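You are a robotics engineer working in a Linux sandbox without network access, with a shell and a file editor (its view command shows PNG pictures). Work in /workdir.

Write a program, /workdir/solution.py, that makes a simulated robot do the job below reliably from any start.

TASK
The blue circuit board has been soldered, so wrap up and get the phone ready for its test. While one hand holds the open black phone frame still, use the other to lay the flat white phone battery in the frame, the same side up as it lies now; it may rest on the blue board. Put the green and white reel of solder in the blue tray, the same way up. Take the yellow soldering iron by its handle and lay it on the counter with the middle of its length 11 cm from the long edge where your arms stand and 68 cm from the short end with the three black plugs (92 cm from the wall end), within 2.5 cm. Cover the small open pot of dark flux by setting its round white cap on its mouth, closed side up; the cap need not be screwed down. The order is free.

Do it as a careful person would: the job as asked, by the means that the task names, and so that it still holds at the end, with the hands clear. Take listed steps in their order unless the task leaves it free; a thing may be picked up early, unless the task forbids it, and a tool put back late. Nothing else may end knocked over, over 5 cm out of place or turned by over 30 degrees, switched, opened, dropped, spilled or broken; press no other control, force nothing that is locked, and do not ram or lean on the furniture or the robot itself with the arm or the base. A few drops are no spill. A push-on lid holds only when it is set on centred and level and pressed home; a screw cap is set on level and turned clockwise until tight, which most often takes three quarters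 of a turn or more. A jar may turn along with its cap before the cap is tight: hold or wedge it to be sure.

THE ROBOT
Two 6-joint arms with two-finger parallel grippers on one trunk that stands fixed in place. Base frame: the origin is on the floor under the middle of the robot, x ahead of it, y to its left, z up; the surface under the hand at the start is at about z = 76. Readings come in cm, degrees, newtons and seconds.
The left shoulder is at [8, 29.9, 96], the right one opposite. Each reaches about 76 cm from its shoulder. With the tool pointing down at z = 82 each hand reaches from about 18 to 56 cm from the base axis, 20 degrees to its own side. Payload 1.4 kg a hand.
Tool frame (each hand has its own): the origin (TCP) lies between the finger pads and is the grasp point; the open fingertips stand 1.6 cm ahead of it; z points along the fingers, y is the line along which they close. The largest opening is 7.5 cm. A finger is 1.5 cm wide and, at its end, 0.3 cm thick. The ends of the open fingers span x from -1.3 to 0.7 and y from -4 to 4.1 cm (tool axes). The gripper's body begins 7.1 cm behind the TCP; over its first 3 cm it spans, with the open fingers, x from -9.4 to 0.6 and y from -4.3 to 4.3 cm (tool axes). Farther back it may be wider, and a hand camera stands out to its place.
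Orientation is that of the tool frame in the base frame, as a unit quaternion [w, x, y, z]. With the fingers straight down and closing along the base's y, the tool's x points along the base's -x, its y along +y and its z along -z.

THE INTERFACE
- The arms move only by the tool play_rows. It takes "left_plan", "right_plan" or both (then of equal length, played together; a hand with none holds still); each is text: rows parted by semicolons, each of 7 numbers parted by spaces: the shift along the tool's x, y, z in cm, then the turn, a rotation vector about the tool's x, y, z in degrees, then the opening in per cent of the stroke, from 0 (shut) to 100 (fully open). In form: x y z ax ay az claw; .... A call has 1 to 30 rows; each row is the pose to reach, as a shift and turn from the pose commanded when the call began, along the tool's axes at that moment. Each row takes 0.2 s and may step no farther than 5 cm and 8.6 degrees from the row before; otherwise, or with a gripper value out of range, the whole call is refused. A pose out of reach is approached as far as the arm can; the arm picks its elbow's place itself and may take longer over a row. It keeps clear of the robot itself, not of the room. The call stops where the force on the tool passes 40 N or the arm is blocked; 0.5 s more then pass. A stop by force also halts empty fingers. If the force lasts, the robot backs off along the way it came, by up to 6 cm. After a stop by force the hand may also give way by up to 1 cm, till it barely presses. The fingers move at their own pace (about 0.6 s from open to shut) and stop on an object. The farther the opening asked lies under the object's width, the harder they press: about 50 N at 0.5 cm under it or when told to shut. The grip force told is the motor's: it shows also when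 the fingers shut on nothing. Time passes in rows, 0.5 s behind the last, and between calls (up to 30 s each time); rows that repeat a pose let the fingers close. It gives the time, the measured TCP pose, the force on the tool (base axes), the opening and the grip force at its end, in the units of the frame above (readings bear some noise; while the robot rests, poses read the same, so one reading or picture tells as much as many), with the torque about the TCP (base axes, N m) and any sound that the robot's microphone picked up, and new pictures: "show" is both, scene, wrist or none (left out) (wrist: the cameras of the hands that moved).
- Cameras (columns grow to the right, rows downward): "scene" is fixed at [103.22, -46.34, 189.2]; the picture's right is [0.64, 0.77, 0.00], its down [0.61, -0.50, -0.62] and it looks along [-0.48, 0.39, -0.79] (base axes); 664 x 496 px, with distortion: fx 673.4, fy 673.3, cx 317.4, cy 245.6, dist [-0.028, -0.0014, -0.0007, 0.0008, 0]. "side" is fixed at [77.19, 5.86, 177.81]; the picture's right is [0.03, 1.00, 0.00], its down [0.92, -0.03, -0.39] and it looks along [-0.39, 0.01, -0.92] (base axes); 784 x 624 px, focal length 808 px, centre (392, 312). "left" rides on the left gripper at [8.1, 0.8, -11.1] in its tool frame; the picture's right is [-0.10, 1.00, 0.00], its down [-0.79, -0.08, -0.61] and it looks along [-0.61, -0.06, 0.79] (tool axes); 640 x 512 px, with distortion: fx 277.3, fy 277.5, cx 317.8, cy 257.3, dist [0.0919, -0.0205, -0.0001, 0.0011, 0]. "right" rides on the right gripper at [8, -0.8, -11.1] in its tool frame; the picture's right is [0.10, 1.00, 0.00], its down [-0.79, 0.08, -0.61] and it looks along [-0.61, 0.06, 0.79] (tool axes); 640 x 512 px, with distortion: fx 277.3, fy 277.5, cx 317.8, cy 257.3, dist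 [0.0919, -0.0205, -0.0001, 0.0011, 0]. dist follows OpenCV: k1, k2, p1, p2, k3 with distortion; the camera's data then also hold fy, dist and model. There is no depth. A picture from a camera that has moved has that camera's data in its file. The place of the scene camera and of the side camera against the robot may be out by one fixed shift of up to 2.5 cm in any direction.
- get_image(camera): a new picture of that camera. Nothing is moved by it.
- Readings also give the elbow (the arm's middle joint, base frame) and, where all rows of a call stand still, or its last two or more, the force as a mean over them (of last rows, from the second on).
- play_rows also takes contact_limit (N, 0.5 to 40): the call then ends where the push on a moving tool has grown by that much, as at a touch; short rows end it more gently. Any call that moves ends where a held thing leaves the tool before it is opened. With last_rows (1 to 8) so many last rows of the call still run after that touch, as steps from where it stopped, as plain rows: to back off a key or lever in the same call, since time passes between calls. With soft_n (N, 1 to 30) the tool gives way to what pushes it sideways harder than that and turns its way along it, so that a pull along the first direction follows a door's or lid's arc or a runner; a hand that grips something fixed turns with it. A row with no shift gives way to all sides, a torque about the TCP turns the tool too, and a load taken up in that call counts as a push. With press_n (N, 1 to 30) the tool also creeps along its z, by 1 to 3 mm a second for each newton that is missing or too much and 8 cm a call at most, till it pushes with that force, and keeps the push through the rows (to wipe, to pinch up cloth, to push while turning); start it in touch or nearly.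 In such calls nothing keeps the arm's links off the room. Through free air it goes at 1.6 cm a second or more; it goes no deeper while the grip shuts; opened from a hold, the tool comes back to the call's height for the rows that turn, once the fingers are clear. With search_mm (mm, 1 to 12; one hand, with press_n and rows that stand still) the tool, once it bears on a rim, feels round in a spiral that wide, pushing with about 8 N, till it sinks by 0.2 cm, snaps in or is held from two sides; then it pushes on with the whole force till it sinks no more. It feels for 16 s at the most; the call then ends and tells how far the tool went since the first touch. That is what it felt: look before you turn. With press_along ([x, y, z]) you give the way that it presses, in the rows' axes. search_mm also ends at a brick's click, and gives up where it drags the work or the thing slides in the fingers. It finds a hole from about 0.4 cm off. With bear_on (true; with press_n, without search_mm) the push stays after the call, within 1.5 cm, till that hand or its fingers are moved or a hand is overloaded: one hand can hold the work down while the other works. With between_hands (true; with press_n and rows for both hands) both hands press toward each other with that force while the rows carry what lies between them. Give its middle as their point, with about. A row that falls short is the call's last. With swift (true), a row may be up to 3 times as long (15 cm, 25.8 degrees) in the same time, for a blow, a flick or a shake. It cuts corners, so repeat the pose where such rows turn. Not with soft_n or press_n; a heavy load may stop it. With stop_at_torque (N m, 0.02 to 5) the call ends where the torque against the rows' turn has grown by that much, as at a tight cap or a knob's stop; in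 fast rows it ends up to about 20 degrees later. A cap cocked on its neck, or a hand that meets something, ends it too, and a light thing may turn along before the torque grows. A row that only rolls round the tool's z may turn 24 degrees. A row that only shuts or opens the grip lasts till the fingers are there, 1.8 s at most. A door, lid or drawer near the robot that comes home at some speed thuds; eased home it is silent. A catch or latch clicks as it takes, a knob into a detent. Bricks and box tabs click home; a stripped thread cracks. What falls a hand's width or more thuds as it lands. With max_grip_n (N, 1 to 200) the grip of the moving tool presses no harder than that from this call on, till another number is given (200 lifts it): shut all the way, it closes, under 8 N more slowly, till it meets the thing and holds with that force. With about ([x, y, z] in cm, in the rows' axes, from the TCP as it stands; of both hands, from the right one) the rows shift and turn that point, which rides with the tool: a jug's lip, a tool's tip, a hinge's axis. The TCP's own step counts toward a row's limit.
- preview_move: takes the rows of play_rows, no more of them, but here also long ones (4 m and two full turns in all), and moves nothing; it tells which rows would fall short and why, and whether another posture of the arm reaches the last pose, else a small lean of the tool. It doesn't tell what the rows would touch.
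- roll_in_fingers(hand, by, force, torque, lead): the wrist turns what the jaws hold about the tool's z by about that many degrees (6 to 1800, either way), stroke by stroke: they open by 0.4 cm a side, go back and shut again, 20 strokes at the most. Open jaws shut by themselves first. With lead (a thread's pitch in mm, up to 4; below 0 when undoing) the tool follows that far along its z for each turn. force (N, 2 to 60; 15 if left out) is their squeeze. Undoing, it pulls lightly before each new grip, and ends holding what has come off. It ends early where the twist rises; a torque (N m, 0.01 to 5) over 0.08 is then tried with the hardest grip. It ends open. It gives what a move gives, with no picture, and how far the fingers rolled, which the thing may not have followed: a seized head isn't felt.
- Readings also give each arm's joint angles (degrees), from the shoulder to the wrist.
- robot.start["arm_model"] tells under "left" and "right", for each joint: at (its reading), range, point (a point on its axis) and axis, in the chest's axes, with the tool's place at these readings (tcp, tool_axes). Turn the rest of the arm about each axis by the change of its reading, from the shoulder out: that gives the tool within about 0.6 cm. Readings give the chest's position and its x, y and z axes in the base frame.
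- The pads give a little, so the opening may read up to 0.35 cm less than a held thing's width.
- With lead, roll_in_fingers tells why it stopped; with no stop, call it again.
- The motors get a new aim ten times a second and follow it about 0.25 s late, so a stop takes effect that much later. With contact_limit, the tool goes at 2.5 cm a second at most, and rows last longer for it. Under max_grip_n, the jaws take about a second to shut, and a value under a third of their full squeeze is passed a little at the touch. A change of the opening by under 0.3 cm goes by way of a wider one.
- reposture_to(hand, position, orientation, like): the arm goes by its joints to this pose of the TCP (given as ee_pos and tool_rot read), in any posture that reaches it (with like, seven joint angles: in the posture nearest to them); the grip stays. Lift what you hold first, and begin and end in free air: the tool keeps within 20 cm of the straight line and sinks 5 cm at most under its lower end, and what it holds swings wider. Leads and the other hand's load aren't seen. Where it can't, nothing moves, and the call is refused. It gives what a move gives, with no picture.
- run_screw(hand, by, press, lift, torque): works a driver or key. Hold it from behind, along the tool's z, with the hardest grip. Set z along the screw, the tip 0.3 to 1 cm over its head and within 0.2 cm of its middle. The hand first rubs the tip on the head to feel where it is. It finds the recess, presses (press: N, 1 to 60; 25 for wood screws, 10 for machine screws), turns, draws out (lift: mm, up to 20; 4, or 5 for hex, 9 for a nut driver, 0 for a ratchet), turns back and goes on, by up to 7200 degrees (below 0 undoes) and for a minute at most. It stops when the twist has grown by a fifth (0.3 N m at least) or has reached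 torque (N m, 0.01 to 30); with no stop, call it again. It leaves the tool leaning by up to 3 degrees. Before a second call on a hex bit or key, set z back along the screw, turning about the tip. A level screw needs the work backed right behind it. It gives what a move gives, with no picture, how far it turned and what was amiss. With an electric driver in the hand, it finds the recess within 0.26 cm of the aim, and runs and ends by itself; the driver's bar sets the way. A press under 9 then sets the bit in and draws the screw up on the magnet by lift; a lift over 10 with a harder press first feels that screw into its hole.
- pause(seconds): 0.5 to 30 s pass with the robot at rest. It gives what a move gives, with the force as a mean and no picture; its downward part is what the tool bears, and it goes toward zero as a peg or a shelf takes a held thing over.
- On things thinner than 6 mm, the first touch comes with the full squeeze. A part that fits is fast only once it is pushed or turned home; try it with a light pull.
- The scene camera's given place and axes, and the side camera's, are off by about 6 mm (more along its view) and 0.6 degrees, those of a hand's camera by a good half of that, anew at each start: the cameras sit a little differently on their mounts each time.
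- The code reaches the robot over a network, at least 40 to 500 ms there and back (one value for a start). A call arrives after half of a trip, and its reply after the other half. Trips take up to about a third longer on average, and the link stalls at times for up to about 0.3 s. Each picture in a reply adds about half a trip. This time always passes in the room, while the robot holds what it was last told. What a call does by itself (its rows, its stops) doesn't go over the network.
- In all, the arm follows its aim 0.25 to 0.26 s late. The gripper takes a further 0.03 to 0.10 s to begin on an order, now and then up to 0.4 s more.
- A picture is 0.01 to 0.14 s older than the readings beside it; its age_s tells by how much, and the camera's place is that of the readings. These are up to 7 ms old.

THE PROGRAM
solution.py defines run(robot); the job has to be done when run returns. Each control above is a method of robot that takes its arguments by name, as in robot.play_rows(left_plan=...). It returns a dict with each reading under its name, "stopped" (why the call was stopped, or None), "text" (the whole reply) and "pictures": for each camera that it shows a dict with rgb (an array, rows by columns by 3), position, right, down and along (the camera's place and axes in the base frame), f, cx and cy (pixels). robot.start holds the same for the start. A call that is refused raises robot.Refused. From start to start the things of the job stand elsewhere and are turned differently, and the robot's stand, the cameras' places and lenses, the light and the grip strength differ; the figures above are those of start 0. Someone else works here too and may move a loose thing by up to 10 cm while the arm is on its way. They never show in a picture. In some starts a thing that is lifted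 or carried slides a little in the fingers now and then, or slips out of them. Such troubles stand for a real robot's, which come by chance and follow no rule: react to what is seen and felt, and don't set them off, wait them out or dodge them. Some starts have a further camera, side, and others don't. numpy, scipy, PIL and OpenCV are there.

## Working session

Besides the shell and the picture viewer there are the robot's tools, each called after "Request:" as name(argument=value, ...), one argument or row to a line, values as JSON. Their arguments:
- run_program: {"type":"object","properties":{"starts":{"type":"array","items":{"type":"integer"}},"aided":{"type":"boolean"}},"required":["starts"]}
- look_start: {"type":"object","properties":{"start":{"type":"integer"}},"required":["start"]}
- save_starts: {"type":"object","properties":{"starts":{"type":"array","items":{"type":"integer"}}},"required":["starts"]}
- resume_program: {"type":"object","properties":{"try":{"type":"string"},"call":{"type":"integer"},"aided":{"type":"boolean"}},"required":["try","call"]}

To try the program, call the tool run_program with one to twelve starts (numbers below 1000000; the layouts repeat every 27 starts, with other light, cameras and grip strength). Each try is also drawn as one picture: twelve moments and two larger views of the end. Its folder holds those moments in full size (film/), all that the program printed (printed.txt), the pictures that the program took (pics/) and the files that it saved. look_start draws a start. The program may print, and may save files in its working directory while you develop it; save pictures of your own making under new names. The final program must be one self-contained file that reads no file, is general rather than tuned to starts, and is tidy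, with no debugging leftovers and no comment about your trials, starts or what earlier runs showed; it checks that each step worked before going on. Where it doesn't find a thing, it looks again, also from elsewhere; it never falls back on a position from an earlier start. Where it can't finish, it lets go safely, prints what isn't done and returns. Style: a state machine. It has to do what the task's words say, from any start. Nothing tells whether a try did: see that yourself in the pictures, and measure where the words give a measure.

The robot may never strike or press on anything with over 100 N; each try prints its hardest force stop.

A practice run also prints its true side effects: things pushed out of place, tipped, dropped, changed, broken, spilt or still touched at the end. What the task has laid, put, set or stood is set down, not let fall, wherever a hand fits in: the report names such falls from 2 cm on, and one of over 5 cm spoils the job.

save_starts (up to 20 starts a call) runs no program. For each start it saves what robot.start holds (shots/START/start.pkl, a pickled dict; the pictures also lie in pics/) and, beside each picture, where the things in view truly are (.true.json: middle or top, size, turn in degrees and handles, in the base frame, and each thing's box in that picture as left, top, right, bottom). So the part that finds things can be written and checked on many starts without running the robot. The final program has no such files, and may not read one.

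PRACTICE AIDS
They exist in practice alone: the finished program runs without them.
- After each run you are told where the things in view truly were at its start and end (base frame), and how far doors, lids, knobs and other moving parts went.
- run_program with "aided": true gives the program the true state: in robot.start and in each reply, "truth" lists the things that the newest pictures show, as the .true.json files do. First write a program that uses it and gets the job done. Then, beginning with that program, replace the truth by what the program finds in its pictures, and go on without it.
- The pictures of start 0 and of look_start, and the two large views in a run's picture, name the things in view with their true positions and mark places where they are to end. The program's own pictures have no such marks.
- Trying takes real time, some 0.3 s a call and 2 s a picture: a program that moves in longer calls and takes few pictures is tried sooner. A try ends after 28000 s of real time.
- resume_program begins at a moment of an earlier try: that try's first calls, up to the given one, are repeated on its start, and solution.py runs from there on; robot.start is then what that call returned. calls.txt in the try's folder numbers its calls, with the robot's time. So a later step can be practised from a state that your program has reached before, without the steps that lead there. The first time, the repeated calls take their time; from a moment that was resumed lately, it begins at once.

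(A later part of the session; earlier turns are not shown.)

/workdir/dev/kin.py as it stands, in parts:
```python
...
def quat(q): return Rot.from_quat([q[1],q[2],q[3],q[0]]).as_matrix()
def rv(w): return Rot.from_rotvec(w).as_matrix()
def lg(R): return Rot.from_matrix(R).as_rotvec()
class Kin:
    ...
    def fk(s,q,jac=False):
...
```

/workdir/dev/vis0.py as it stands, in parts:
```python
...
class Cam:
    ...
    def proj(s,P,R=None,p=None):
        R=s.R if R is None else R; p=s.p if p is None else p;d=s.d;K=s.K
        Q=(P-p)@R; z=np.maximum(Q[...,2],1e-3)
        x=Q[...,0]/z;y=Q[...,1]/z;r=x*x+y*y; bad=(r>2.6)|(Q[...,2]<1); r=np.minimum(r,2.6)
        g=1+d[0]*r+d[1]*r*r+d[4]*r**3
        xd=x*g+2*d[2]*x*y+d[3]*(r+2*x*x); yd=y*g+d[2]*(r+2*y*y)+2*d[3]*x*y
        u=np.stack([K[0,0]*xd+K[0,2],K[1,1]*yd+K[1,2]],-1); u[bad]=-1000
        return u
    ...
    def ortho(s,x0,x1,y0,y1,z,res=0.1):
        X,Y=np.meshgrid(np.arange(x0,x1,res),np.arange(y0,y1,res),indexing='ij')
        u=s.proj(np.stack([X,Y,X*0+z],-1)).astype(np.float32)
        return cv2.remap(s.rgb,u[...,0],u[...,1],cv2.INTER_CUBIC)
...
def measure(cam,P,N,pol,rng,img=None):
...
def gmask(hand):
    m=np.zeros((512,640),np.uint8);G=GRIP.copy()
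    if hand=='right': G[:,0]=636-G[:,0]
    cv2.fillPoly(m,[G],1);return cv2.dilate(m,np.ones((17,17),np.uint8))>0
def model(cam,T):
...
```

View /workdir/view/a.png

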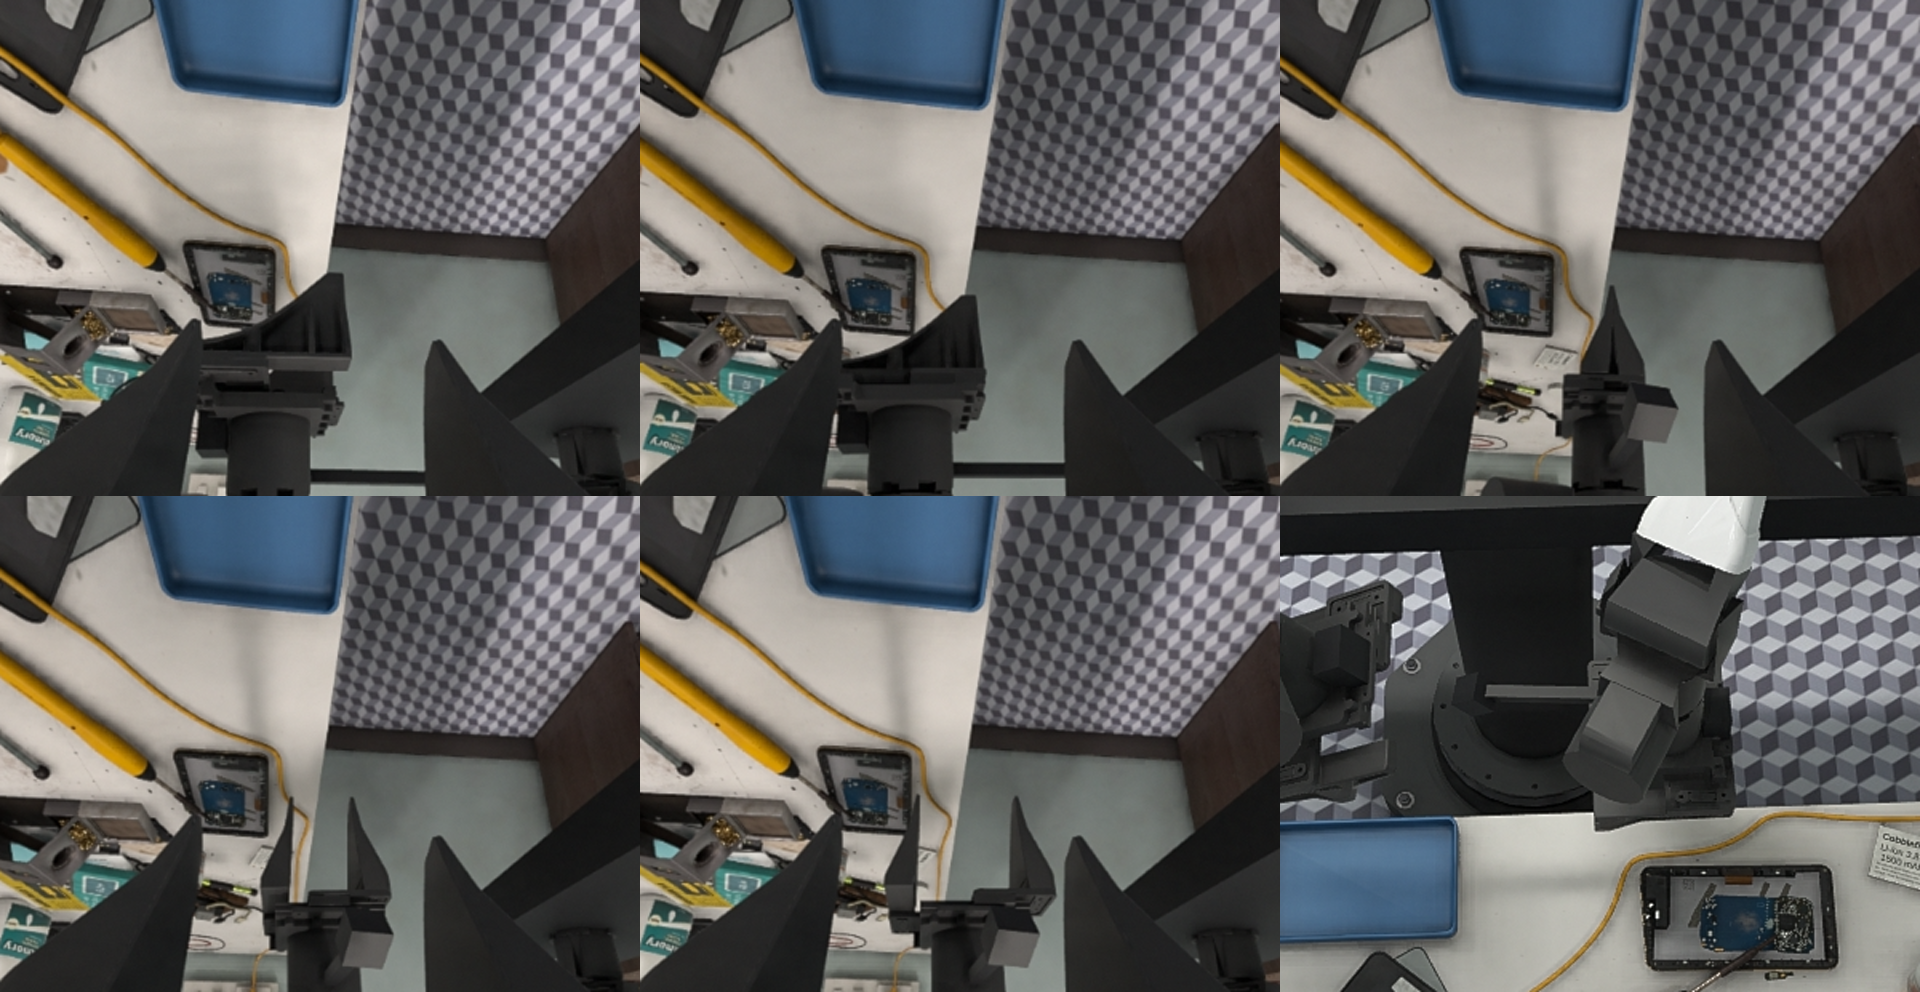

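```bash
cd /workdir; cat > dev/sfm.py <<'E'
import sys,pickle,time; sys.path.insert(0,'dev')
from vis0 import *
np.set_printoptions(precision=2,suppress=True,linewidth=220)
X0,X1,Y0,Y1,RES=30,85,-78,62,0.1
GX,GY=np.meshgrid(np.arange(X0,X1,RES),np.arange(Y0,Y1,RES),indexing='ij');G=np.stack([GX,GY,GX*0+76.2],-1).astype(np.float32)
def top(cam):
    u=cam.proj(G).astype(np.float32)
    ok=np.ones(cam.g.shape,np.uint8)
    if cam.hand: ok[gmask(cam.hand)]=0
    im=cv2.remap(cam.g,u[...,0],u[...,1],cv2.INTER_LINEAR)
    m=cv2.remap(ok,u[...,0],u[...,1],cv2.INTER_NEAREST)>0
    d=G-cam.p; dist=np.linalg.norm(d,axis=-1); cos=-d[...,2]/dist
    m&=(cos>0.4)&((dist<45)|(cam.hand is None))&(GX>cam.edge+0.5)
    im=cv2.GaussianBlur(np.log(im+15),(0,0),0.9)
    mf=m.astype(np.float32)
    hp=(im-cv2.GaussianBlur(im*mf,(0,0),6)/(cv2.GaussianBlur(mf,(0,0),6)+1e-3))*mf
    sd=np.sqrt(cv2.GaussianBlur(hp*hp,(0,0),6))
    cam.top=np.clip(128+50*hp/(sd+0.04),0,255).astype(np.uint8); cam.m=cv2.erode(m.astype(np.uint8),np.ones((15,15),np.uint8))
def back(cam,pt):
    P=np.c_[X0+pt[:,1]*RES,Y0+pt[:,0]*RES,np.full(len(pt),76.2)]
    d=(P-cam.p)@cam.R; return d/np.linalg.norm(d,axis=1)[:,None]
sift=cv2.SIFT_create()
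def feats(cam):
    c=cv2.goodFeaturesToTrack(cam.top,500,0.03,6,mask=cam.m,blockSize=7)
    if c is None: cam.pt=np.zeros((0,2),np.float32);return
    cam.pt=c[:,0]; cam.des=sift.compute(cam.top,[cv2.KeyPoint(float(x),float(y),4.5,0) for x,y in cam.pt])[1]
def coarse(a,b):
    if len(a.pt)<10 or len(b.pt)<10: return None
    D=np.sqrt(np.maximum((a.des**2).sum(1)[:,None]+(b.des**2).sum(1)-2*a.des@b.des.T,0))
    D[np.linalg.norm(a.pt[:,None]-b.pt,axis=2)>70]=1e4
    j=D.argmin(1);i=np.arange(len(j));k=(D.argmin(0)[j]==i)&(D[i,j]<300)
    if k.sum()<12: return None
    M,inl=cv2.estimateAffine2D(a.pt[k],b.pt[j[k]],ransacReprojThreshold=4)
    if M is None or inl.sum()<12: return None
    inl=inl[:,0]>0
    return back(a,a.pt[k][inl]),back(b,b.pt[j[k]][inl])
def fine(a,b):
    p=a.pt[b.m[a.pt[:,1].astype(int),a.pt[:,0].astype(int)]>0] if len(a.pt) else a.pt
    if len(p)<8: return None
    lk=dict(winSize=(13,13),maxLevel=1)
    q,s,e=cv2.calcOpticalFlowPyrLK(a.top,b.top,p,None,**lk); r,s2,_=cv2.calcOpticalFlowPyrLK(b.top,a.top,q,None,**lk)
    k=(s[:,0]>0)&(s2[:,0]>0)&(np.linalg.norm(r-p,axis=1)<0.3)&(e[:,0]<14)
    if k.sum()<8: return None
    return back(a,p[k]),back(b,q[k])
def resid(Ra,pa,Rb,pb,a,b):
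    a=a@Ra.T;b=b@Rb.T; sa=a[:,:2]/-a[:,2:];sb=b[:,:2]/-b[:,2:]
    d=pa[:2]+sa*(pa[2]-76)-pb[:2]-sb*(pb[2]-76); e=sa-sb; n=np.linalg.norm(e,axis=1)+1e-6; e=e/n[:,None]
    return np.c_[d[:,0]*e[:,1]-d[:,1]*e[:,0],(d*e).sum(1)],n
def pert(c,k,h=1e-4):
    x=np.zeros(6);x[k]=h
    return rv(x[:3])@c.R,c.p+x[3:]
def ba(C,M,sig,T=None,iters=8,psd=0.6):
    for it in range(iters):
        N=len(C)*6;H=np.zeros((N,N));g=np.zeros(N);allr=[]
        for (i,j),(a,b) in M.items():
            A,B=C[i],C[j];r,n=resid(A.R,A.p,B.R,B.p,a,b)
            J=np.stack([(resid(*pert(A,k),B.R,B.p,a,b)[0]-r)/1e-4 for k in range(6)]+[(resid(A.R,A.p,*pert(B,k),a,b)[0]-r)/1e-4 for k in range(6)],-1)
            w0=1/(1+(r[:,0]/sig)**2)**2; w1=w0/(1+(r[:,1]/sig)**2)**2*np.where(r[:,1]>0,0.3,1)*(0.2 if T else 1)
            w=np.c_[w0,w1].ravel()/sig**2*0.1;J=J.reshape(-1,12);ix=np.r_[i*6:i*6+6,j*6:j*6+6]
            H[np.ix_(ix,ix)]+=J.T@(J*w[:,None]);g[ix]+=J.T@(w*r.ravel());allr.append(np.c_[r,r[:,1]/n,n])
        for i,c in enumerate(C):
            ix=slice(i*6,i*6+6)
            def pr(R,p):
                dR=R@c.R0.T
                return np.r_[lg(dR)/(0.1 if c.hand else 0.02),(p+dR@(c.tcp-c.p0)-c.tcp)/(psd if c.hand else 2)]
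            obs=[]
            if T:
                m=gmask(c.hand) if c.hand else np.zeros(c.g.shape,bool)
                for P,Nn,pol,ch in model(c,T):
                    if not len(P):continue
                    u,n,w,off=measure(c,P,Nn,pol,5 if it<iters/2 else 2,c.g if ch=='g' else c.rgb[...,0].astype(np.float32));k=w>8
                    k[k]&=~m[u[k,1].astype(int),u[k,0].astype(int)];obs.append((P[k],u[k],n[k]))
                P,u,n=[np.vstack(a) for a in zip(*obs)]
                f=lambda R,p:((c.proj(P,R,p)-u)*n).sum(1)
                r=f(c.R,c.p);J=np.stack([(f(*pert(c,k))-r)/1e-4 for k in range(6)],-1);w=0.5/(1+r**2)
                H[ix,ix]+=J.T@(J*w[:,None]);g[ix]+=J.T@(w*r);c.edge_med=np.median(abs(r)) if len(r) else 0
            r=pr(c.R,c.p);J=np.stack([(pr(*pert(c,k))-r)/1e-4 for k in range(6)],-1);H[ix,ix]+=J.T@J;g[ix]+=J.T@r
        x=-np.linalg.solve(H,g).reshape(-1,6)
        for c,d in zip(C,x): c.R=rv(d[:3])@c.R;c.p=c.p+d[3:]
    r=np.vstack(allr);print('ba',len(M),len(r),'med',np.median(abs(r[:,:2]),0)*10,'mm; h hist',np.histogram(r[r[:,3]>0.3,2],np.arange(-0.5,1.05,0.1))[0])
    sd=np.sqrt(np.diag(np.linalg.inv(H))).reshape(-1,6)
    for c,s in zip(C,sd): c.sd=s
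def load(run):
    L=pickle.load(open(run+'/log.pkl','rb'));T={t['name']:t for t in L[0][2]['truth'] if 'centre' in t};C=[]
    for i,(name,k,o) in enumerate(L):
        for c,j in o['pictures'].items():
            if c in('side','scene') and i>0: continue
            cam=Cam(j);cam.hand=c if c in('left','right') else None;cam.name=c;cam.i=i;cam.edge=T['phone frame']['centre'][0]-9.5
            cam.tcp=np.array(o[c+'_ee_pos']) if cam.hand else cam.p0
            if cam.hand:
                cam.q=np.radians(o[c+'_joint angles'])[[0,1,3,4,5,6]];cam.F=np.r_[o[c+'_wrist_force'],o[c+'_wrist_torque']];cam.Rt=quat(o[c+'_tool_rot'])
                if o[c+'_finger_gap']<7: continue
            C.append(cam)
    return L,T,C
if __name__=='__main__':
    run=sys.argv[1];L,T,C=load(run)
    for stage,(f,sigs) in enumerate(((coarse,(3,1,0.4)),(coarse,(0.4,0.2)),(fine,(0.15,0.06)),(fine,(0.05,)))):
        t=time.time()
        for c in C: top(c);feats(c)
        M={}
        for i in range(len(C)):
            for j in range(i):
                if (C[i].m[::8,::8]&C[j].m[::8,::8]).sum()<150: continue
                m=f(C[i],C[j])
                if m: M[i,j]=m
        print('match',time.time()-t)
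        for s in sigs: ba(C,M,s,iters=4)
    ba(C,M,0.05,T,iters=8,psd=1.5)
    out=[]
    for c in C:
        dR=c.R@c.R0.T;dt=c.p+dR@(c.tcp-c.p0)-c.tcp
        print(c.i,c.name,np.degrees(c.q).round() if c.hand else '','rot',np.degrees(lg(dR)),'tcp',dt,'sd',np.degrees(c.sd[:3]).max().round(2),'edge %.2f'%c.edge_med)
        out.append({k:v for k,v in c.__dict__.items() if k in('R','p','R0','p0','q','F','Rt','hand','i','name','tcp','sd')})
    pickle.dump(out,open(run+'/sfm.pkl','wb'))
E
export OMP_NUM_THREADS=1; (python3 dev/sfm.py runs/005_start3 > /tmp/s3.txt 2>&1 &  python3 dev/sfm.py runs/005_start0 > /tmp/s0.txt 2>&1; wait); python3 dev/sfm.py runs/005_start22 > /tmp/s22.txt; head -14 /tmp/s0.txt; grep -v right /tmp/s0.txt | tail -26;  grep right /tmp/s0.txt
```

```text
match 8.00522232055664
ba 463 15642 med [0.72 1.45] mm; h hist [ 226  422  562  717  966 1064 1082  972  879  631  423  281  195  139  104]
ba 463 15642 med [0.57 1.14] mm; h hist [  83  174  440  759 1250 1624 1460 1233  747  434  281  175  116   86   66]
ba 463 15642 med [0.53 1.09] mm; h hist [  57  137  275  617 1276 1907 1658 1185  690  435  262  175  109   79   76]
match 7.467079162597656
ba 469 15796 med [0.53 1.08] mm; h hist [  61  116  270  659 1417 1841 1552 1474  669  468  260  186  106   92   63]
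ba 469 15796 med [0.52 1.11] mm; h hist [  38   98  193  533 1283 1915 1481 1668  712  511  303  193  111  107   77]
match 9.110044479370117
ba 594 23405 med [0.17 0.65] mm; h hist [  14   30  186  524 2486 4883 2375 2261  827  420  382  160  116  105  108]
ba 594 23405 med [0.16 0.72] mm; h hist [  13   20  137  452 2162 4753 2264 2392 1216  477  456  182  131  105  108]
match 8.69059944152832
ba 591 23349 med [0.16 0.77] mm; h hist [  13   12   70  368 2042 4556 1972 1855 2152  689  430  277  143   90   99]
ba 591 23349 med [0.18 2.01] mm; h hist [   6    8   21   21   63  581 2238 3386 2327 1770 1485 1696  658  193  143]
0 scene  rot [-0.55 -0.59 -0.54] tcp [ 1.2   1.01 -0.15] sd 0.12 edge 0.29
ba 591 23349 med [0.18 2.01] mm; h hist [   6    8   21   21   63  581 2238 3386 2327 1770 1485 1696  658  193  143]
0 scene  rot [-0.55 -0.59 -0.54] tcp [ 1.2   1.01 -0.15] sd 0.12 edge 0.29
0 left [ 3.  6. 90. 84. 90.  3.] rot [ 0.9  -2.95  0.01] tcp [0.16 0.24 0.02] sd 0.48 edge 0.18
0 side  rot [-0.33 -0.18 -0.03] tcp [ 0.37  0.13 -0.69] sd 0.17 edge 0.34
1 left [-4. 30. 74. 77. 90. -4.] rot [ 1.18 -2.93 -0.22] tcp [-0.02  0.    0.08] sd 0.11 edge 0.28
2 left [ 4. 40. 63. 76. 90.  4.] rot [ 0.99 -3.09 -0.02] tcp [-0.04 -0.05  0.07] sd 0.11 edge 0.33
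3 left [-11.  43.  58.  78.  90. -11.] rot [ 1.36 -2.7  -0.14] tcp [-0.05  0.11  0.08] sd 0.11 edge 0.32
4 left [-3. 42. 67. 63. 90. -4.] rot [ 1.1  -2.77  0.11] tcp [-0.05  0.11  0.27] sd 0.1 edge 0.36
5 left [-3. 35. 78. 42. 89. -3.] rot [ 1.13 -2.75  0.59] tcp [-0.18  0.    0.55] sd 0.11 edge 0.43
6 left [-3. 28. 97. 30. 89. -3.] rot [ 1.15 -2.66  0.61] tcp [-0.1   0.05  0.59] sd 0.11 edge 0.40
7 left [ -4.  24. 112.  19.  88.  -3.] rot [ 1.09 -2.63  0.3 ] tcp [-0.04 -0.12  0.6 ] sd 0.14 edge 0.34
8 left [-16.  24. 113.  17.  83. -15.] rot [ 1.41 -2.36  0.47] tcp [-0.05  0.14  0.56] sd 0.2 edge 0.19
9 left [-6. 38. 85. 28. 86. -6.] rot [ 1.01 -2.68  0.63] tcp [-0.16 -0.04  0.71] sd 0.14 edge 0.39
10 left [-4. 34. 84. 51. 99. 36.] rot [ 1.15 -2.87  0.19] tcp [-0.08  0.15  0.31] sd 0.12 edge 0.34
11 left [ -1.  34.  81.  63. 105.  85.] rot [ 1.3  -2.85  0.14] tcp [-0.15  0.14  0.28] sd 0.13 edge 0.43
12 left [-1. 47. 64. 68. 91. -0.] rot [ 1.21 -2.98  0.06] tcp [-0.02  0.11  0.13] sd 0.09 edge 0.34
13 left [  2.  33.  85.  52.  80. -42.] rot [ 1.11 -2.82  0.44] tcp [-0.07 -0.09  0.32] sd 0.1 edge 0.19
14 left [  5.  33.  82.  60.  70. -79.] rot [ 0.91 -2.89  0.34] tcp [-0.13 -0.19  0.29] sd 0.1 edge 0.37
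15 left [  9.  37.  87.  50.  66. -75.] rot [ 0.9  -2.84  0.3 ] tcp [-0.07 -0.18  0.33] sd 0.09 edge 0.31
16 left [ 12.  38.  80.  37.  64. -41.] rot [ 0.64 -2.86  0.8 ] tcp [-0.18 -0.28  0.51] sd 0.1 edge 0.20
17 left [22. 36. 79. 43. 91.  2.] rot [ 0.31 -3.06  0.61] tcp [-0.16 -0.44  0.52] sd 0.12 edge 0.57
18 left [ 32.  37.  84.  33. 105.  28.] rot [-0.08 -3.11  0.61] tcp [-0.23 -0.61  0.61] sd 0.14 edge 0.62
19 left [16. 36. 83. 54. 94. 16.] rot [ 0.66 -3.2   0.05] tcp [-0.04 -0.34  0.25] sd 0.1 edge 0.32
20 left [-4. 30. 73. 77. 90. -4.] rot [ 1.24 -2.84 -0.12] tcp [-0.02  0.1   0.07] sd 0.12 edge 0.30
24 left [30. 42. 77. 61. 89. 29.] rot [ 0.41 -3.24  0.22] tcp [-0.02 -0.57  0.02] sd 0.18 edge 0.26
28 left [ 27.  31.  98.  51.  90. 117.] rot [ 1.67 -3.89  0.22] tcp [-0.18 -0.44 -0.22] sd 0.21 edge 0.53
0 right [ 0. 27. 93. 60. 90. -0.] rot [ 0.08  0.33 -0.74] tcp [-0.02  0.19 -0.04] sd 0.14 edge 0.23
1 right [ 7. 30. 72. 77. 90.  7.] rot [ 0.04  0.31 -0.72] tcp [-0.07  0.05 -0.06] sd 0.15 edge 0.23
2 right [13. 43. 59. 78. 90. 12.] rot [-0.27  0.46 -0.91] tcp [ 0.   -0.01 -0.08] sd 0.14 edge 0.23
3 right [-2. 43. 62. 77. 90. -2.] rot [ 0.16  0.28 -0.84] tcp [-0.01  0.17 -0.11] sd 0.15 edge 0.32
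4 right [-22.  38.  62.  80.  90.  -7.] rot [ 0.5   0.34 -0.92] tcp [-0.08  0.15 -0.07] sd 0.17 edge 0.09
5 right [-31.  35.  72.  63.  89.  -6.] rot [ 0.8   0.32 -0.65] tcp [-0.    0.27 -0.14] sd 0.2 edge 0.08
6 right [-13.  36.  72.  56.  87. -12.] rot [ 0.56  0.55 -0.75] tcp [-0.1   0.16 -0.12] sd 0.15 edge 0.08
7 right [-7. 37. 79. 39. 87. -7.] rot [ 0.5   0.73 -0.65] tcp [-0.05  0.1  -0.12] sd 0.19 edge 0.00
8 right [ -8.  29. 104.  23.  87.  -7.] rot [ 0.58  0.56 -0.53] tcp [-0.04  0.21 -0.2 ] sd 0.3 edge 0.10
9 right [  5.  27. 106.  23.  92.   4.] rot [ 0.26  0.69 -0.68] tcp [-0.03  0.05 -0.2 ] sd 0.24 edge 0.23
10 right [ 21.  27. 104.  24.  99.  19.] rot [ 0.05  0.48 -0.62] tcp [ 0.02 -0.14 -0.19] sd 0.18 edge 0.14
11 right [18. 47. 61. 72. 91. 18.] rot [-0.43  0.39 -0.69] tcp [-0.03  0.1  -0.12] sd 0.14 edge 0.21
12 right [ 14.  33.  85.  55. 102.  57.] rot [ 0.04  0.5  -0.48] tcp [-0.08  0.07 -0.12] sd 0.18 edge 0.11
13 right [ 14.  30.  89.  48.  83. -29.] rot [-0.    0.8  -0.59] tcp [-0.06  0.05 -0.26] sd 0.13 edge 0.12
14 right [ 14.  31.  85.  58.  76. -71.] rot [-0.3   0.82 -0.56] tcp [-0.12 -0.01 -0.07] sd 0.15 edge 0.19
15 right [  7.  28.  88.  51.  84. -23.] rot [ 0.11  0.77 -0.48] tcp [-0.13  0.13 -0.15] sd 0.13 edge 0.28
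16 right [ 0. 34. 73. 72. 90. -0.] rot [ 0.15  0.37 -0.63] tcp [-0.06  0.22 -0.03] sd 0.13 edge 0.12
17 right [-15.  29.  74.  78.  90. -14.] rot [ 0.38  0.16 -0.77] tcp [-0.02  0.26 -0.09] sd 0.17 edge 0.14
18 right [-14.  32.  79.  58.  88. -14.] rot [ 0.48  0.44 -0.86] tcp [-0.09  0.06 -0.06] sd 0.15 edge 0.11
19 right [12. 28. 91. 51. 88. -8.] rot [-0.11  0.74 -0.61] tcp [-0.15  0.05 -0.07] sd 0.13 edge 0.34
20 right [ 7. 31. 73. 77. 90.  6.] rot [-0.11  0.32 -0.64] tcp [-0.06  0.24 -0.05] sd 0.15 edge 0.19
21 right [39. 44. 72. 40. 90.  0.] rot [-0.53  0.78 -0.6 ] tcp [-0.02 -0.21 -0.36] sd 0.15 edge 0.16
22 right [43. 53. 67. 25. 87. -6.] rot [-1.09  1.71 -1.2 ] tcp [-0.07 -0.7  -0.28] sd 0.46 edge 0.30
23 right [ 20.  21.  81.  66.  69. -57.] rot [-0.38  1.1  -0.58] tcp [-0.07 -0.05 -0.17] sd 0.18 edge 0.14
24 right [ 23.  21.  81.  64.  63. -64.] rot [-0.43  0.98 -0.65] tcp [-0.07 -0.23 -0.19] sd 0.1 edge 0.19
25 right [ 23.  23.  79.  64.  63. -64.] rot [-0.35  0.93 -0.68] tcp [-0.04 -0.23 -0.2 ] sd 0.1 edge 0.21
26 right [ 23.  23.  79.  64.  63. -64.] rot [-0.47  1.01 -0.58] tcp [-0.07 -0.18 -0.19] sd 0.1 edge 0.22
27 right [ 23.  23.  80.  65.  63. -64.] rot [-0.71  1.53 -0.6 ] tcp [ 0.12 -0.11 -0.07] sd 0.11 edge 0.15
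28 right [ 23.  23.  80.  64.  63. -64.] rot [-0.64  1.24 -0.54] tcp [ 0.02 -0.14 -0.1 ] sd 0.09 edge 0.23
```

```bash
cd /workdir; grep -h "^0 s" /tmp/s3.txt /tmp/s22.txt; cat > dev/a4.py <<'E'
import sys,pickle; sys.path.insert(0,'dev')
from kin import *
np.set_printoptions(precision=2,suppress=True,linewidth=220)
for run in ('runs/005_start0','runs/005_start3','runs/005_start22'):
    C=pickle.load(open(run+'/sfm.pkl','rb'));st=pickle.load(open(run+'/log.pkl','rb'))[0][2]
    for h in('left','right'):
        K=Kin(st['arm_model'][h]);A=[];b=[];W=[]
        for c in C:
            if c['hand']!=h or np.degrees(c['sd'][:3]).max()>0.3: continue
            p,R,J=K.fk(c['q'],True);dR=c['R']@c['R0'].T;dt=c['p']+dR@(c['tcp']-c['p0'])-c['tcp']
            Z=np.zeros((3,3));lever=c['p0']-c['tcp']
            tool=np.vstack([Z,R])*np.pi/180
            mt=np.vstack([R,Z]); mr=np.vstack([np.cross(R.T,-lever).T,R])*np.pi/180
            base=np.vstack([np.hstack([np.eye(3),np.cross(np.eye(3),p-[50,0,76]).T*np.pi/180]),np.hstack([Z,np.eye(3)*np.pi/180])])
            A.append(np.hstack([J*np.pi/180,mt,mr,tool,base]));b.append(np.r_[dt,lg(dR)])
        A=np.array(A);b=np.array(b);w=np.r_[[10]*3,[57.3/0.2]*3]
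        for nm,sd in(('joints+mount',[3]*6+[.3]*3+[.3]*3+[1e-3]*3+[1e-3]*6),('tool+mount',[1e-3]*6+[.3]*6+[3]*3+[1e-3]*6),('joints+mount+base',[3]*6+[.3]*6+[1e-3]*3+[.2]*6),('all',[3]*6+[.3]*6+[3]*3+[.3]*6)):
            AA=(A*w[:,None]).reshape(-1,21);x=np.linalg.solve(AA.T@AA+np.diag(1/np.array(sd)**2),AA.T@(b*w).ravel())
            r=b-A@x
            print(run[-7:],h,nm.ljust(18),'rms mm',r[:,:3].std(0)*10,'deg',np.degrees(r[:,3:].std(0)),'x',x[:6],x[6:9],x[9:12],x[12:15] if 'l' in nm else '')
        print('   raw mean',b[:,:3].mean(0),np.degrees(b[:,3:].mean(0)),'sd',b[:,:3].std(0),np.degrees(b[:,3:].std(0)))
E
python3 dev/a4.py
```

```text
0 scene  rot [-0.32 -0.49  0.53] tcp [ 0.69 -0.15 -0.79] sd 0.11 edge 0.29
0 side  rot [-0.38 -0.6  -0.11] tcp [-0.66 -0.68 -1.45] sd 0.18 edge 0.18
0 scene  rot [ 0.5  -0.56 -0.1 ] tcp [-1.77 -0.15 -0.8 ] sd 0.13 edge 0.35
0 side  rot [ 0.48 -0.47  0.2 ] tcp [-1.68  0.25 -1.16] sd 0.19 edge 0.23
_start0 left joints+mount       rms mm [1.03 2.25 1.43] deg [0.41 0.22 0.17] x [ 0.7  -2.77  3.15 -3.    1.53  0.71] [0.17 0.06 0.33] [ 0.12 -0.27 -0.  ] 
_start0 left tool+mount         rms mm [0.65 2.53 2.35] deg [1.14 1.08 0.15] x [ 0. -0. -0. -0.  0.  0.] [-0.07 -0.07 -0.28] [ 0.02 -0.09  0.02] [-0.93 -2.16  0.04]
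_start0 left joints+mount+base  rms mm [0.45 0.76 0.82] deg [0.26 0.18 0.17] x [ 0.61  0.34 -0.29 -1.85  1.41  0.31] [-0.13  0.07 -0.23] [ 0.19 -0.21 -0.02] 
_start0 left all                rms mm [0.44 0.72 0.8 ] deg [0.23 0.17 0.16] x [ 0.61  0.81 -0.59 -1.79  1.4   0.09] [-0.17  0.02 -0.28] [ 0.01 -0.08 -0.  ] [ 0.17 -0.11 -0.22]
   raw mean [-0.09 -0.11  0.31] [ 0.99 -2.91  0.28] sd [0.06 0.24 0.24] [0.39 0.29 0.28]
_start0 right joints+mount       rms mm [0.62 1.03 0.53] deg [0.17 0.19 0.1 ] x [ 0.03  0.71 -0.58  0.47  0.21  0.75] [ 0.06  0.02 -0.11] [-0.27 -0.04  0.  ] 
_start0 right tool+mount         rms mm [0.56 1.15 0.64] deg [0.26 0.29 0.1 ] x [-0.  0.  0.  0.  0.  0.] [0.11 0.08 0.09] [-0.01  0.04  0.  ] [-0.22  0.46  0.8 ]
_start0 right joints+mount+base  rms mm [0.51 0.75 0.52] deg [0.11 0.18 0.1 ] x [-0.13  0.53 -0.19  0.63  0.04  0.67] [ 0.04 -0.01 -0.15] [-0.23 -0.08  0.01] 
_start0 right all                rms mm [0.51 0.75 0.53] deg [0.1  0.18 0.1 ] x [-0.14  0.58 -0.2   0.68  0.04  0.48] [ 0.02  0.04 -0.17] [-0.01 -0.02 -0.  ] [-0.23 -0.06  0.21]
   raw mean [-0.05  0.04 -0.13] [-0.02  0.64 -0.67] sd [0.05 0.15 0.07] [0.39 0.33 0.11]
_start3 left joints+mount       rms mm [1.3  1.18 0.89] deg [0.24 0.16 0.19] x [ 0.53 -1.6   2.16 -1.8   1.79  2.35] [ 0.4  -0.03  0.25] [-0.3  -0.22  0.  ] 
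_start3 left tool+mount         rms mm [0.61 1.68 1.12] deg [0.85 0.66 0.17] x [-0. -0. -0. -0.  0.  0.] [ 0.28 -0.08 -0.06] [0.   0.03 0.02] [-1.65 -1.27 -1.84]
_start3 left joints+mount+base  rms mm [0.35 0.77 0.47] deg [0.16 0.15 0.18] x [ 0.56  0.24 -0.14 -0.99  1.87  2.19] [ 0.19 -0.05 -0.11] [-0.27 -0.09 -0.01] 
_start3 left all                rms mm [0.36 0.76 0.45] deg [0.14 0.16 0.18] x [ 0.56  0.52 -0.28 -0.96  1.88  1.32] [ 0.16 -0.06 -0.14] [0.01 0.01 0.  ] [-0.3  -0.1  -0.88]
   raw mean [-0.32 -0.   -0.02] [ 1.19 -1.61  2.18] sd [0.09 0.17 0.07] [0.49 0.35 0.37]
_start3 right joints+mount       rms mm [0.75 1.72 1.55] deg [0.29 0.23 0.15] x [-0.99  0.45 -0.7   0.71 -2.64 -3.29] [ 0.14 -0.06  0.21] [-0.13 -0.65 -0.03] 
_start3 right tool+mount         rms mm [0.87 2.37 1.63] deg [0.61 0.9  0.19] x [-0.  0.  0.  0. -0. -0.] [ 0.03 -0.25  0.13] [0.04 0.02 0.01] [-2.41 -0.54 -2.36]
_start3 right joints+mount+base  rms mm [0.56 1.22 0.85] deg [0.16 0.15 0.16] x [-1.34  0.78 -0.66  0.9  -3.24 -3.47] [ 0.08 -0.14  0.08] [-0.16 -0.58 -0.01] 
_start3 right all                rms mm [0.52 1.2  0.82] deg [0.15 0.14 0.16] x [-1.37  0.92 -0.8   1.11 -3.28 -2.45] [-0.04 -0.18 -0.05] [ 0.04 -0.02  0.01] [-0.21 -0.6  -1.05]
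   raw mean [ 0.04 -0.2  -0.13] [ 2.06 -0.24  2.68] sd [0.17 0.25 0.16] [0.72 0.78 0.4 ]
start22 left joints+mount       rms mm [1.19 1.51 0.96] deg [0.2  0.23 0.17] x [-1.4   1.3  -1.11  1.52 -1.44  2.82] [-0.3   0.23  0.26] [ 0.41  0.08 -0.09] 
start22 left tool+mount         rms mm [2.5  2.61 1.26] deg [0.89 0.63 0.25] x [-0.  0.  0.  0. -0.  0.] [-0.01  0.39  0.59] [-0.08  0.1  -0.14] [ 1.29  1.43 -4.11]
start22 left joints+mount+base  rms mm [0.51 0.65 0.58] deg [0.14 0.23 0.16] x [-1.08  0.47 -0.29  1.84 -1.59  3.49] [-0.29  0.24  0.25] [ 0.17  0.13 -0.09] 
start22 left all                rms mm [0.45 0.6  0.6 ] deg [0.12 0.23 0.16] x [-1.07  0.48 -0.28  1.96 -1.61  1.53] [-0.27  0.07  0.23] [-0.01 -0.02 -0.03] [ 0.18  0.17 -2.07]
   raw mean [ 0.2   0.52 -0.6 ] [-1.95  2.12  3.69] sd [0.15 0.21 0.1 ] [0.81 0.85 0.49]
start22 right joints+mount       rms mm [1.11 3.46 1.97] deg [0.2  0.19 0.14] x [ 0.29 -2.39  2.45 -2.89  0.29  1.96] [ 0.37 -0.19  0.08] [-0.04 -0.2   0.07] 
start22 right tool+mount         rms mm [0.74 3.71 2.09] deg [1.01 0.58 0.14] x [ 0. -0. -0. -0.  0.  0.] [ 0.02  0.04 -0.38] [-0.   -0.07  0.02] [ 0.39 -2.64  1.65]
start22 right joints+mount+base  rms mm [0.44 0.98 0.82] deg [0.11 0.18 0.14] x [ 0.3   0.46 -0.14 -2.77  0.26  1.68] [ 0.1  -0.18 -0.38] [-0.16 -0.13  0.05] 
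start22 right all                rms mm [0.43 0.92 0.78] deg [0.11 0.18 0.14] x [ 0.3   0.72 -0.22 -2.88  0.25  0.63] [ 0.09 -0.06 -0.36] [ 0.01 -0.03  0.02] [-0.18 -0.1   1.09]
   raw mean [-0.18  0.06  0.39] [ 0.28 -2.85 -1.73] sd [0.09 0.35 0.2 ] [0.78 0.39 0.13]
```

```bash
cd /workdir; cat > dev/a5.py <<'E'
import sys,pickle; sys.path.insert(0,'dev')
from kin import *
np.set_printoptions(precision=2,suppress=True,linewidth=220)
for run in ('runs/005_start0','runs/005_start3','runs/005_start22'):
    C=pickle.load(open(run+'/sfm.pkl','rb'));st=pickle.load(open(run+'/log.pkl','rb'))[0][2]
    for h in('left','right'):
        K=Kin(st['arm_model'][h]);A=[];b=[];W=[]
        for c in C:
            if c['hand']!=h or np.degrees(c['sd'][:3]).max()>0.3: continue
            p,R,J=K.fk(c['q'],True);dR=c['R']@c['R0'].T;dt=c['p']+dR@(c['tcp']-c['p0'])-c['tcp']
            Z=np.zeros((3,3));lever=c['p0']-c['tcp'];J=J*np.pi/180
            Jr=J.copy();Jr[:3]=0
            mt=np.vstack([R,Z]); mr=np.vstack([np.cross(R.T,-lever).T,R])*np.pi/180
            base=np.vstack([np.eye(3),Z])
            A.append(np.hstack([J,Jr,mt,mr,base]));b.append(np.r_[dt,lg(dR)])
        A=np.array(A);b=np.array(b);w=np.r_[[15]*3,[57.3/0.15]*3];o=1e-3
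        for nm,sd in(('j+base',[3]*6+[o]*6+[.3]*6+[2]*3),('jr',[o]*6+[3]*6+[.3]*6+[o]*3),('j+jr',[.5]*6+[3]*6+[.3]*6+[o]*3),('j+jr+base',[2]*6+[2]*6+[.3]*6+[1]*3)):
            AA=(A*w[:,None]).reshape(-1,21);x=np.linalg.solve(AA.T@AA+np.diag(1/np.array(sd)**2),AA.T@(b*w).ravel())
            r=b-A@x
            print(run[-7:],h,nm.ljust(10),'mm',r[:,:3].std(0)*10,'deg',np.degrees(r[:,3:].std(0)),'j',x[:6],'jr',x[6:12],'mt',x[12:15],x[15:18],'b',x[18:])
E
python3 dev/a5.py
```

```text
_start0 left j+base     mm [0.46 0.69 0.98] deg [0.39 0.2  0.17] j [ 0.26 -0.33 -0.27 -1.99  1.54  0.28] jr [-0. -0. -0. -0.  0.  0.] mt [-0.12  0.06 -0.18] [ 0.24 -0.3  -0.01] b [-1.19 -0.28 -0.33]
_start0 left jr         mm [0.65 2.53 2.35] deg [0.38 0.18 0.17] j [ 0. -0. -0.  0. -0. -0.] jr [-0.32 -0.85 -0.85 -0.85  1.55 -0.22] mt [-0.02  0.   -0.24] [ 0.38 -0.33  0.03] b [-0. -0.  0.]
_start0 left j+jr       mm [0.76 2.29 1.65] deg [0.38 0.18 0.17] j [ 0.69 -1.7   1.72 -1.55  1.35 -0.03] jr [-1.   -0.34 -0.34 -0.34  0.2  -0.21] mt [0.11 0.09 0.2 ] [ 0.38 -0.33  0.02] b [-0. -0. -0.]
_start0 left j+jr+base  mm [0.36 0.73 0.95] deg [0.38 0.18 0.17] j [ 0.51 -0.37 -0.27 -1.94  1.89 -0.22] jr [-0.82  0.01  0.01  0.01 -0.34 -0.03] mt [-0.1   0.06 -0.17] [ 0.38 -0.33 -0.01] b [-1.15 -0.21 -0.35]
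_start0 right j+base     mm [0.5  0.76 0.57] deg [0.17 0.19 0.1 ] j [-0.05  0.02  0.04  0.57  0.23  0.67] jr [-0. -0. -0. -0.  0.  0.] mt [ 0.03 -0.03 -0.12] [-0.3  -0.07  0.01] b [ 0.24  0.13 -0.21]
_start0 right jr         mm [0.56 1.15 0.64] deg [0.17 0.19 0.1 ] j [-0.  0. -0. -0.  0.  0.] jr [-0.06  0.21  0.21  0.21  0.26  0.66] mt [0.13 0.02 0.11] [-0.32 -0.06  0.01] b [ 0. -0. -0.]
_start0 right j+jr       mm [0.58 0.96 0.56] deg [0.17 0.19 0.1 ] j [-0.29  0.56 -0.35  0.23 -0.58  0.03] jr [0.22 0.06 0.06 0.06 0.84 0.63] mt [ 0.08  0.06 -0.1 ] [-0.33 -0.07  0.  ] b [ 0.  0. -0.]
_start0 right j+jr+base  mm [0.48 0.68 0.55] deg [0.17 0.19 0.1 ] j [-0.37  0.13 -0.12  0.78 -0.75  0.3 ] jr [ 0.3  -0.06 -0.06 -0.06  1.01  0.36] mt [ 0.03 -0.02 -0.13] [-0.32 -0.07  0.01] b [ 0.26  0.09 -0.22]
_start3 left j+base     mm [0.37 0.78 0.44] deg [0.23 0.16 0.19] j [ 0.35 -0.11 -0.12 -1.16  1.77  2.18] jr [-0. -0. -0. -0. -0.  0.] mt [ 0.2  -0.05 -0.07] [-0.26 -0.09 -0.  ] b [-0.71 -0.04 -0.21]
_start3 left jr         mm [0.61 1.68 1.12] deg [0.22 0.16 0.19] j [-0.  0.  0.  0.  0.  0.] jr [-0.07 -0.46 -0.46 -0.46  1.78  1.83] mt [ 0.3  -0.11 -0.05] [-0.14 -0.1   0.04] b [-0.  0. -0.]
_start3 left j+jr       mm [0.51 1.2  0.82] deg [0.22 0.16 0.19] j [ 0.68 -0.54  0.73 -0.31  2.12  0.08] jr [-0.75 -0.42 -0.42 -0.42 -0.34  1.73] mt [ 0.22 -0.16  0.06] [-0.14 -0.1   0.02] b [-0.  0. -0.]
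_start3 left j+jr+base  mm [0.35 0.7  0.38] deg [0.22 0.16 0.19] j [ 0.68 -0.16 -0.02 -0.98  2.5   1.08] jr [-0.75 -0.08 -0.08 -0.08 -0.71  0.72] mt [ 0.2  -0.11 -0.06] [-0.14 -0.1   0.  ] b [-0.59 -0.01 -0.18]
_start3 right j+base     mm [0.68 1.53 1.55] deg [0.29 0.23 0.15] j [-1.21  0.16 -0.98  1.38 -2.61 -3.52] jr [-0. -0. -0. -0.  0. -0.] mt [ 0.1  -0.12 -0.  ] [-0.19 -0.75 -0.01] b [ 0.09  0.26 -0.56]
_start3 right jr         mm [0.87 2.37 1.63] deg [0.28 0.24 0.15] j [-0.  0.  0.  0. -0. -0.] jr [-1.15  0.14  0.14  0.14 -2.54 -3.47] mt [ 0.16 -0.31  0.23] [-0.25 -0.63 -0.  ] b [0. 0. 0.]
_start3 right j+jr       mm [0.73 1.58 1.54] deg [0.28 0.24 0.15] j [-1.17  0.61 -0.83  0.92 -3.2  -0.17] jr [ 0.02 -0.09 -0.09 -0.09  0.65 -3.32] mt [ 0.09 -0.34  0.16] [-0.25 -0.63  0.01] b [0. 0. 0.]
_start3 right j+jr+base  mm [0.57 1.14 1.61] deg [0.28 0.24 0.15] j [-1.97  0.64 -1.3   1.79 -4.92 -2.19] jr [ 0.81 -0.24 -0.24 -0.24  2.37 -1.3 ] mt [ 0.04 -0.26  0.01] [-0.25 -0.63  0.  ] b [ 0.13  0.19 -0.34]
start22 left j+base     mm [0.47 0.59 0.61] deg [0.21 0.23 0.16] j [-0.62 -0.25 -0.11  2.03 -1.5   3.55] jr [-0. -0. -0. -0.  0.  0.] mt [-0.29  0.25  0.21] [ 0.16  0.12 -0.1 ] b [ 0.67  0.47 -0.62]
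start22 left jr         mm [2.5  2.61 1.26] deg [0.2  0.23 0.16] j [-0.  0.  0.  0.  0. -0.] jr [-0.96  0.55  0.55  0.55 -1.47  3.12] mt [-0.02  0.45  0.59] [ 0.27  0.13 -0.2 ] b [ 0.  0. -0.]
start22 left j+jr       mm [1.19 1.54 0.99] deg [0.2  0.23 0.16] j [-1.04  1.13 -0.87  1.29 -0.53  0.09] jr [ 0.06  0.04  0.04  0.04 -0.94  3.17] mt [-0.31 -0.    0.27] [ 0.28  0.12 -0.04] b [ 0.  0. -0.]
start22 left j+jr+base  mm [0.41 0.56 0.58] deg [0.2  0.23 0.16] j [-0.53  0.07 -0.31  2.32 -1.6   1.41] jr [-0.45 -0.14 -0.14 -0.14  0.13  1.83] mt [-0.3   0.12  0.22] [ 0.28  0.12 -0.06] b [ 0.73  0.55 -0.48]
start22 right j+base     mm [0.46 0.95 0.88] deg [0.19 0.19 0.14] j [-0.08  0.31  0.13 -3.29  0.4   1.63] jr [ 0. -0. -0. -0.  0.  0.] mt [ 0.16 -0.14 -0.16] [-0.21 -0.18  0.04] b [-1.29  0.14  0.48]
start22 right jr         mm [0.74 3.71 2.09] deg [0.19 0.19 0.14] j [ 0. -0. -0. -0. -0.  0.] jr [-0.06 -0.96 -0.96 -0.96  0.44  1.66] mt [ 0.04 -0.   -0.36] [-0.24 -0.17  0.04] b [-0.  0.  0.]
start22 right j+jr       mm [0.86 3.22 2.05] deg [0.19 0.19 0.14] j [-0.77 -1.02  0.88 -1.16 -2.33  0.02] jr [ 0.71 -0.52 -0.52 -0.52  2.77  1.64] mt [ 0.25 -0.13 -0.11] [-0.23 -0.17  0.05] b [-0.  0.  0.]
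start22 right j+jr+base  mm [0.43 0.76 0.95] deg [0.19 0.19 0.14] j [-0.64  0.46 -0.06 -3.02 -1.13  0.7 ] jr [ 0.58 -0.08 -0.08 -0.08  1.56  0.97] mt [ 0.16 -0.08 -0.15] [-0.24 -0.17  0.03] b [-1.25  0.07  0.51]
```

```bash
cd /workdir; cat > dev/a6.py <<'E'
import sys; sys.path.insert(0,'dev')
from sfm import *
run=sys.argv[1];L,T,C=load(run)
for c,d in zip(C,pickle.load(open(run+'/sfm.pkl','rb'))): c.R,c.p=d['R'],d['p'];top(c);feats(c)
side=[c for c in C if c.name=='side'][0]
im=cv2.resize(side.ortho(X0,X1,Y0,Y1,76.2)[...,::-1],None,fx=1.5,fy=1.5)
pts=[]
for i in range(len(C)):
    for j in range(i):
        if not(C[i].hand and C[j].hand) or (C[i].m[::8,::8]&C[j].m[::8,::8]).sum()<150: continue
        m=fine(C[i],C[j])
        if not m: continue
        r,n=resid(C[i].R,C[i].p,C[j].R,C[j].p,*m);h=r[:,1]/n;k=(n>0.25)&(abs(r[:,0])<0.04)
        a=m[0]@C[i].R.T;P=C[i].p+a*((76+h-C[i].p[2])/a[:,2])[:,None];pts.append(P[k])
P=np.vstack(pts);key=np.round(P[:,:2]/2.5).astype(int)
for k in np.unique(key,axis=0):
    s=(key==k).all(1)
    if s.sum()>=3:
        c=np.median(P[s],0);cv2.putText(im,'%d'%round((c[2]-76)*10),(int((c[1]-Y0)*15)-5,int((c[0]-X0)*15)+5),0,0.5,(0,0,255),2)
cv2.imwrite('view/a.png',im[100:700,100:2050])
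cv2.imwrite('view/b.png',np.vstack([C[k].top[50:400,300:1400] for k in(3,4,5)]))
E
python3 dev/a6.py runs/005_start0
```

```text
(no output)
```

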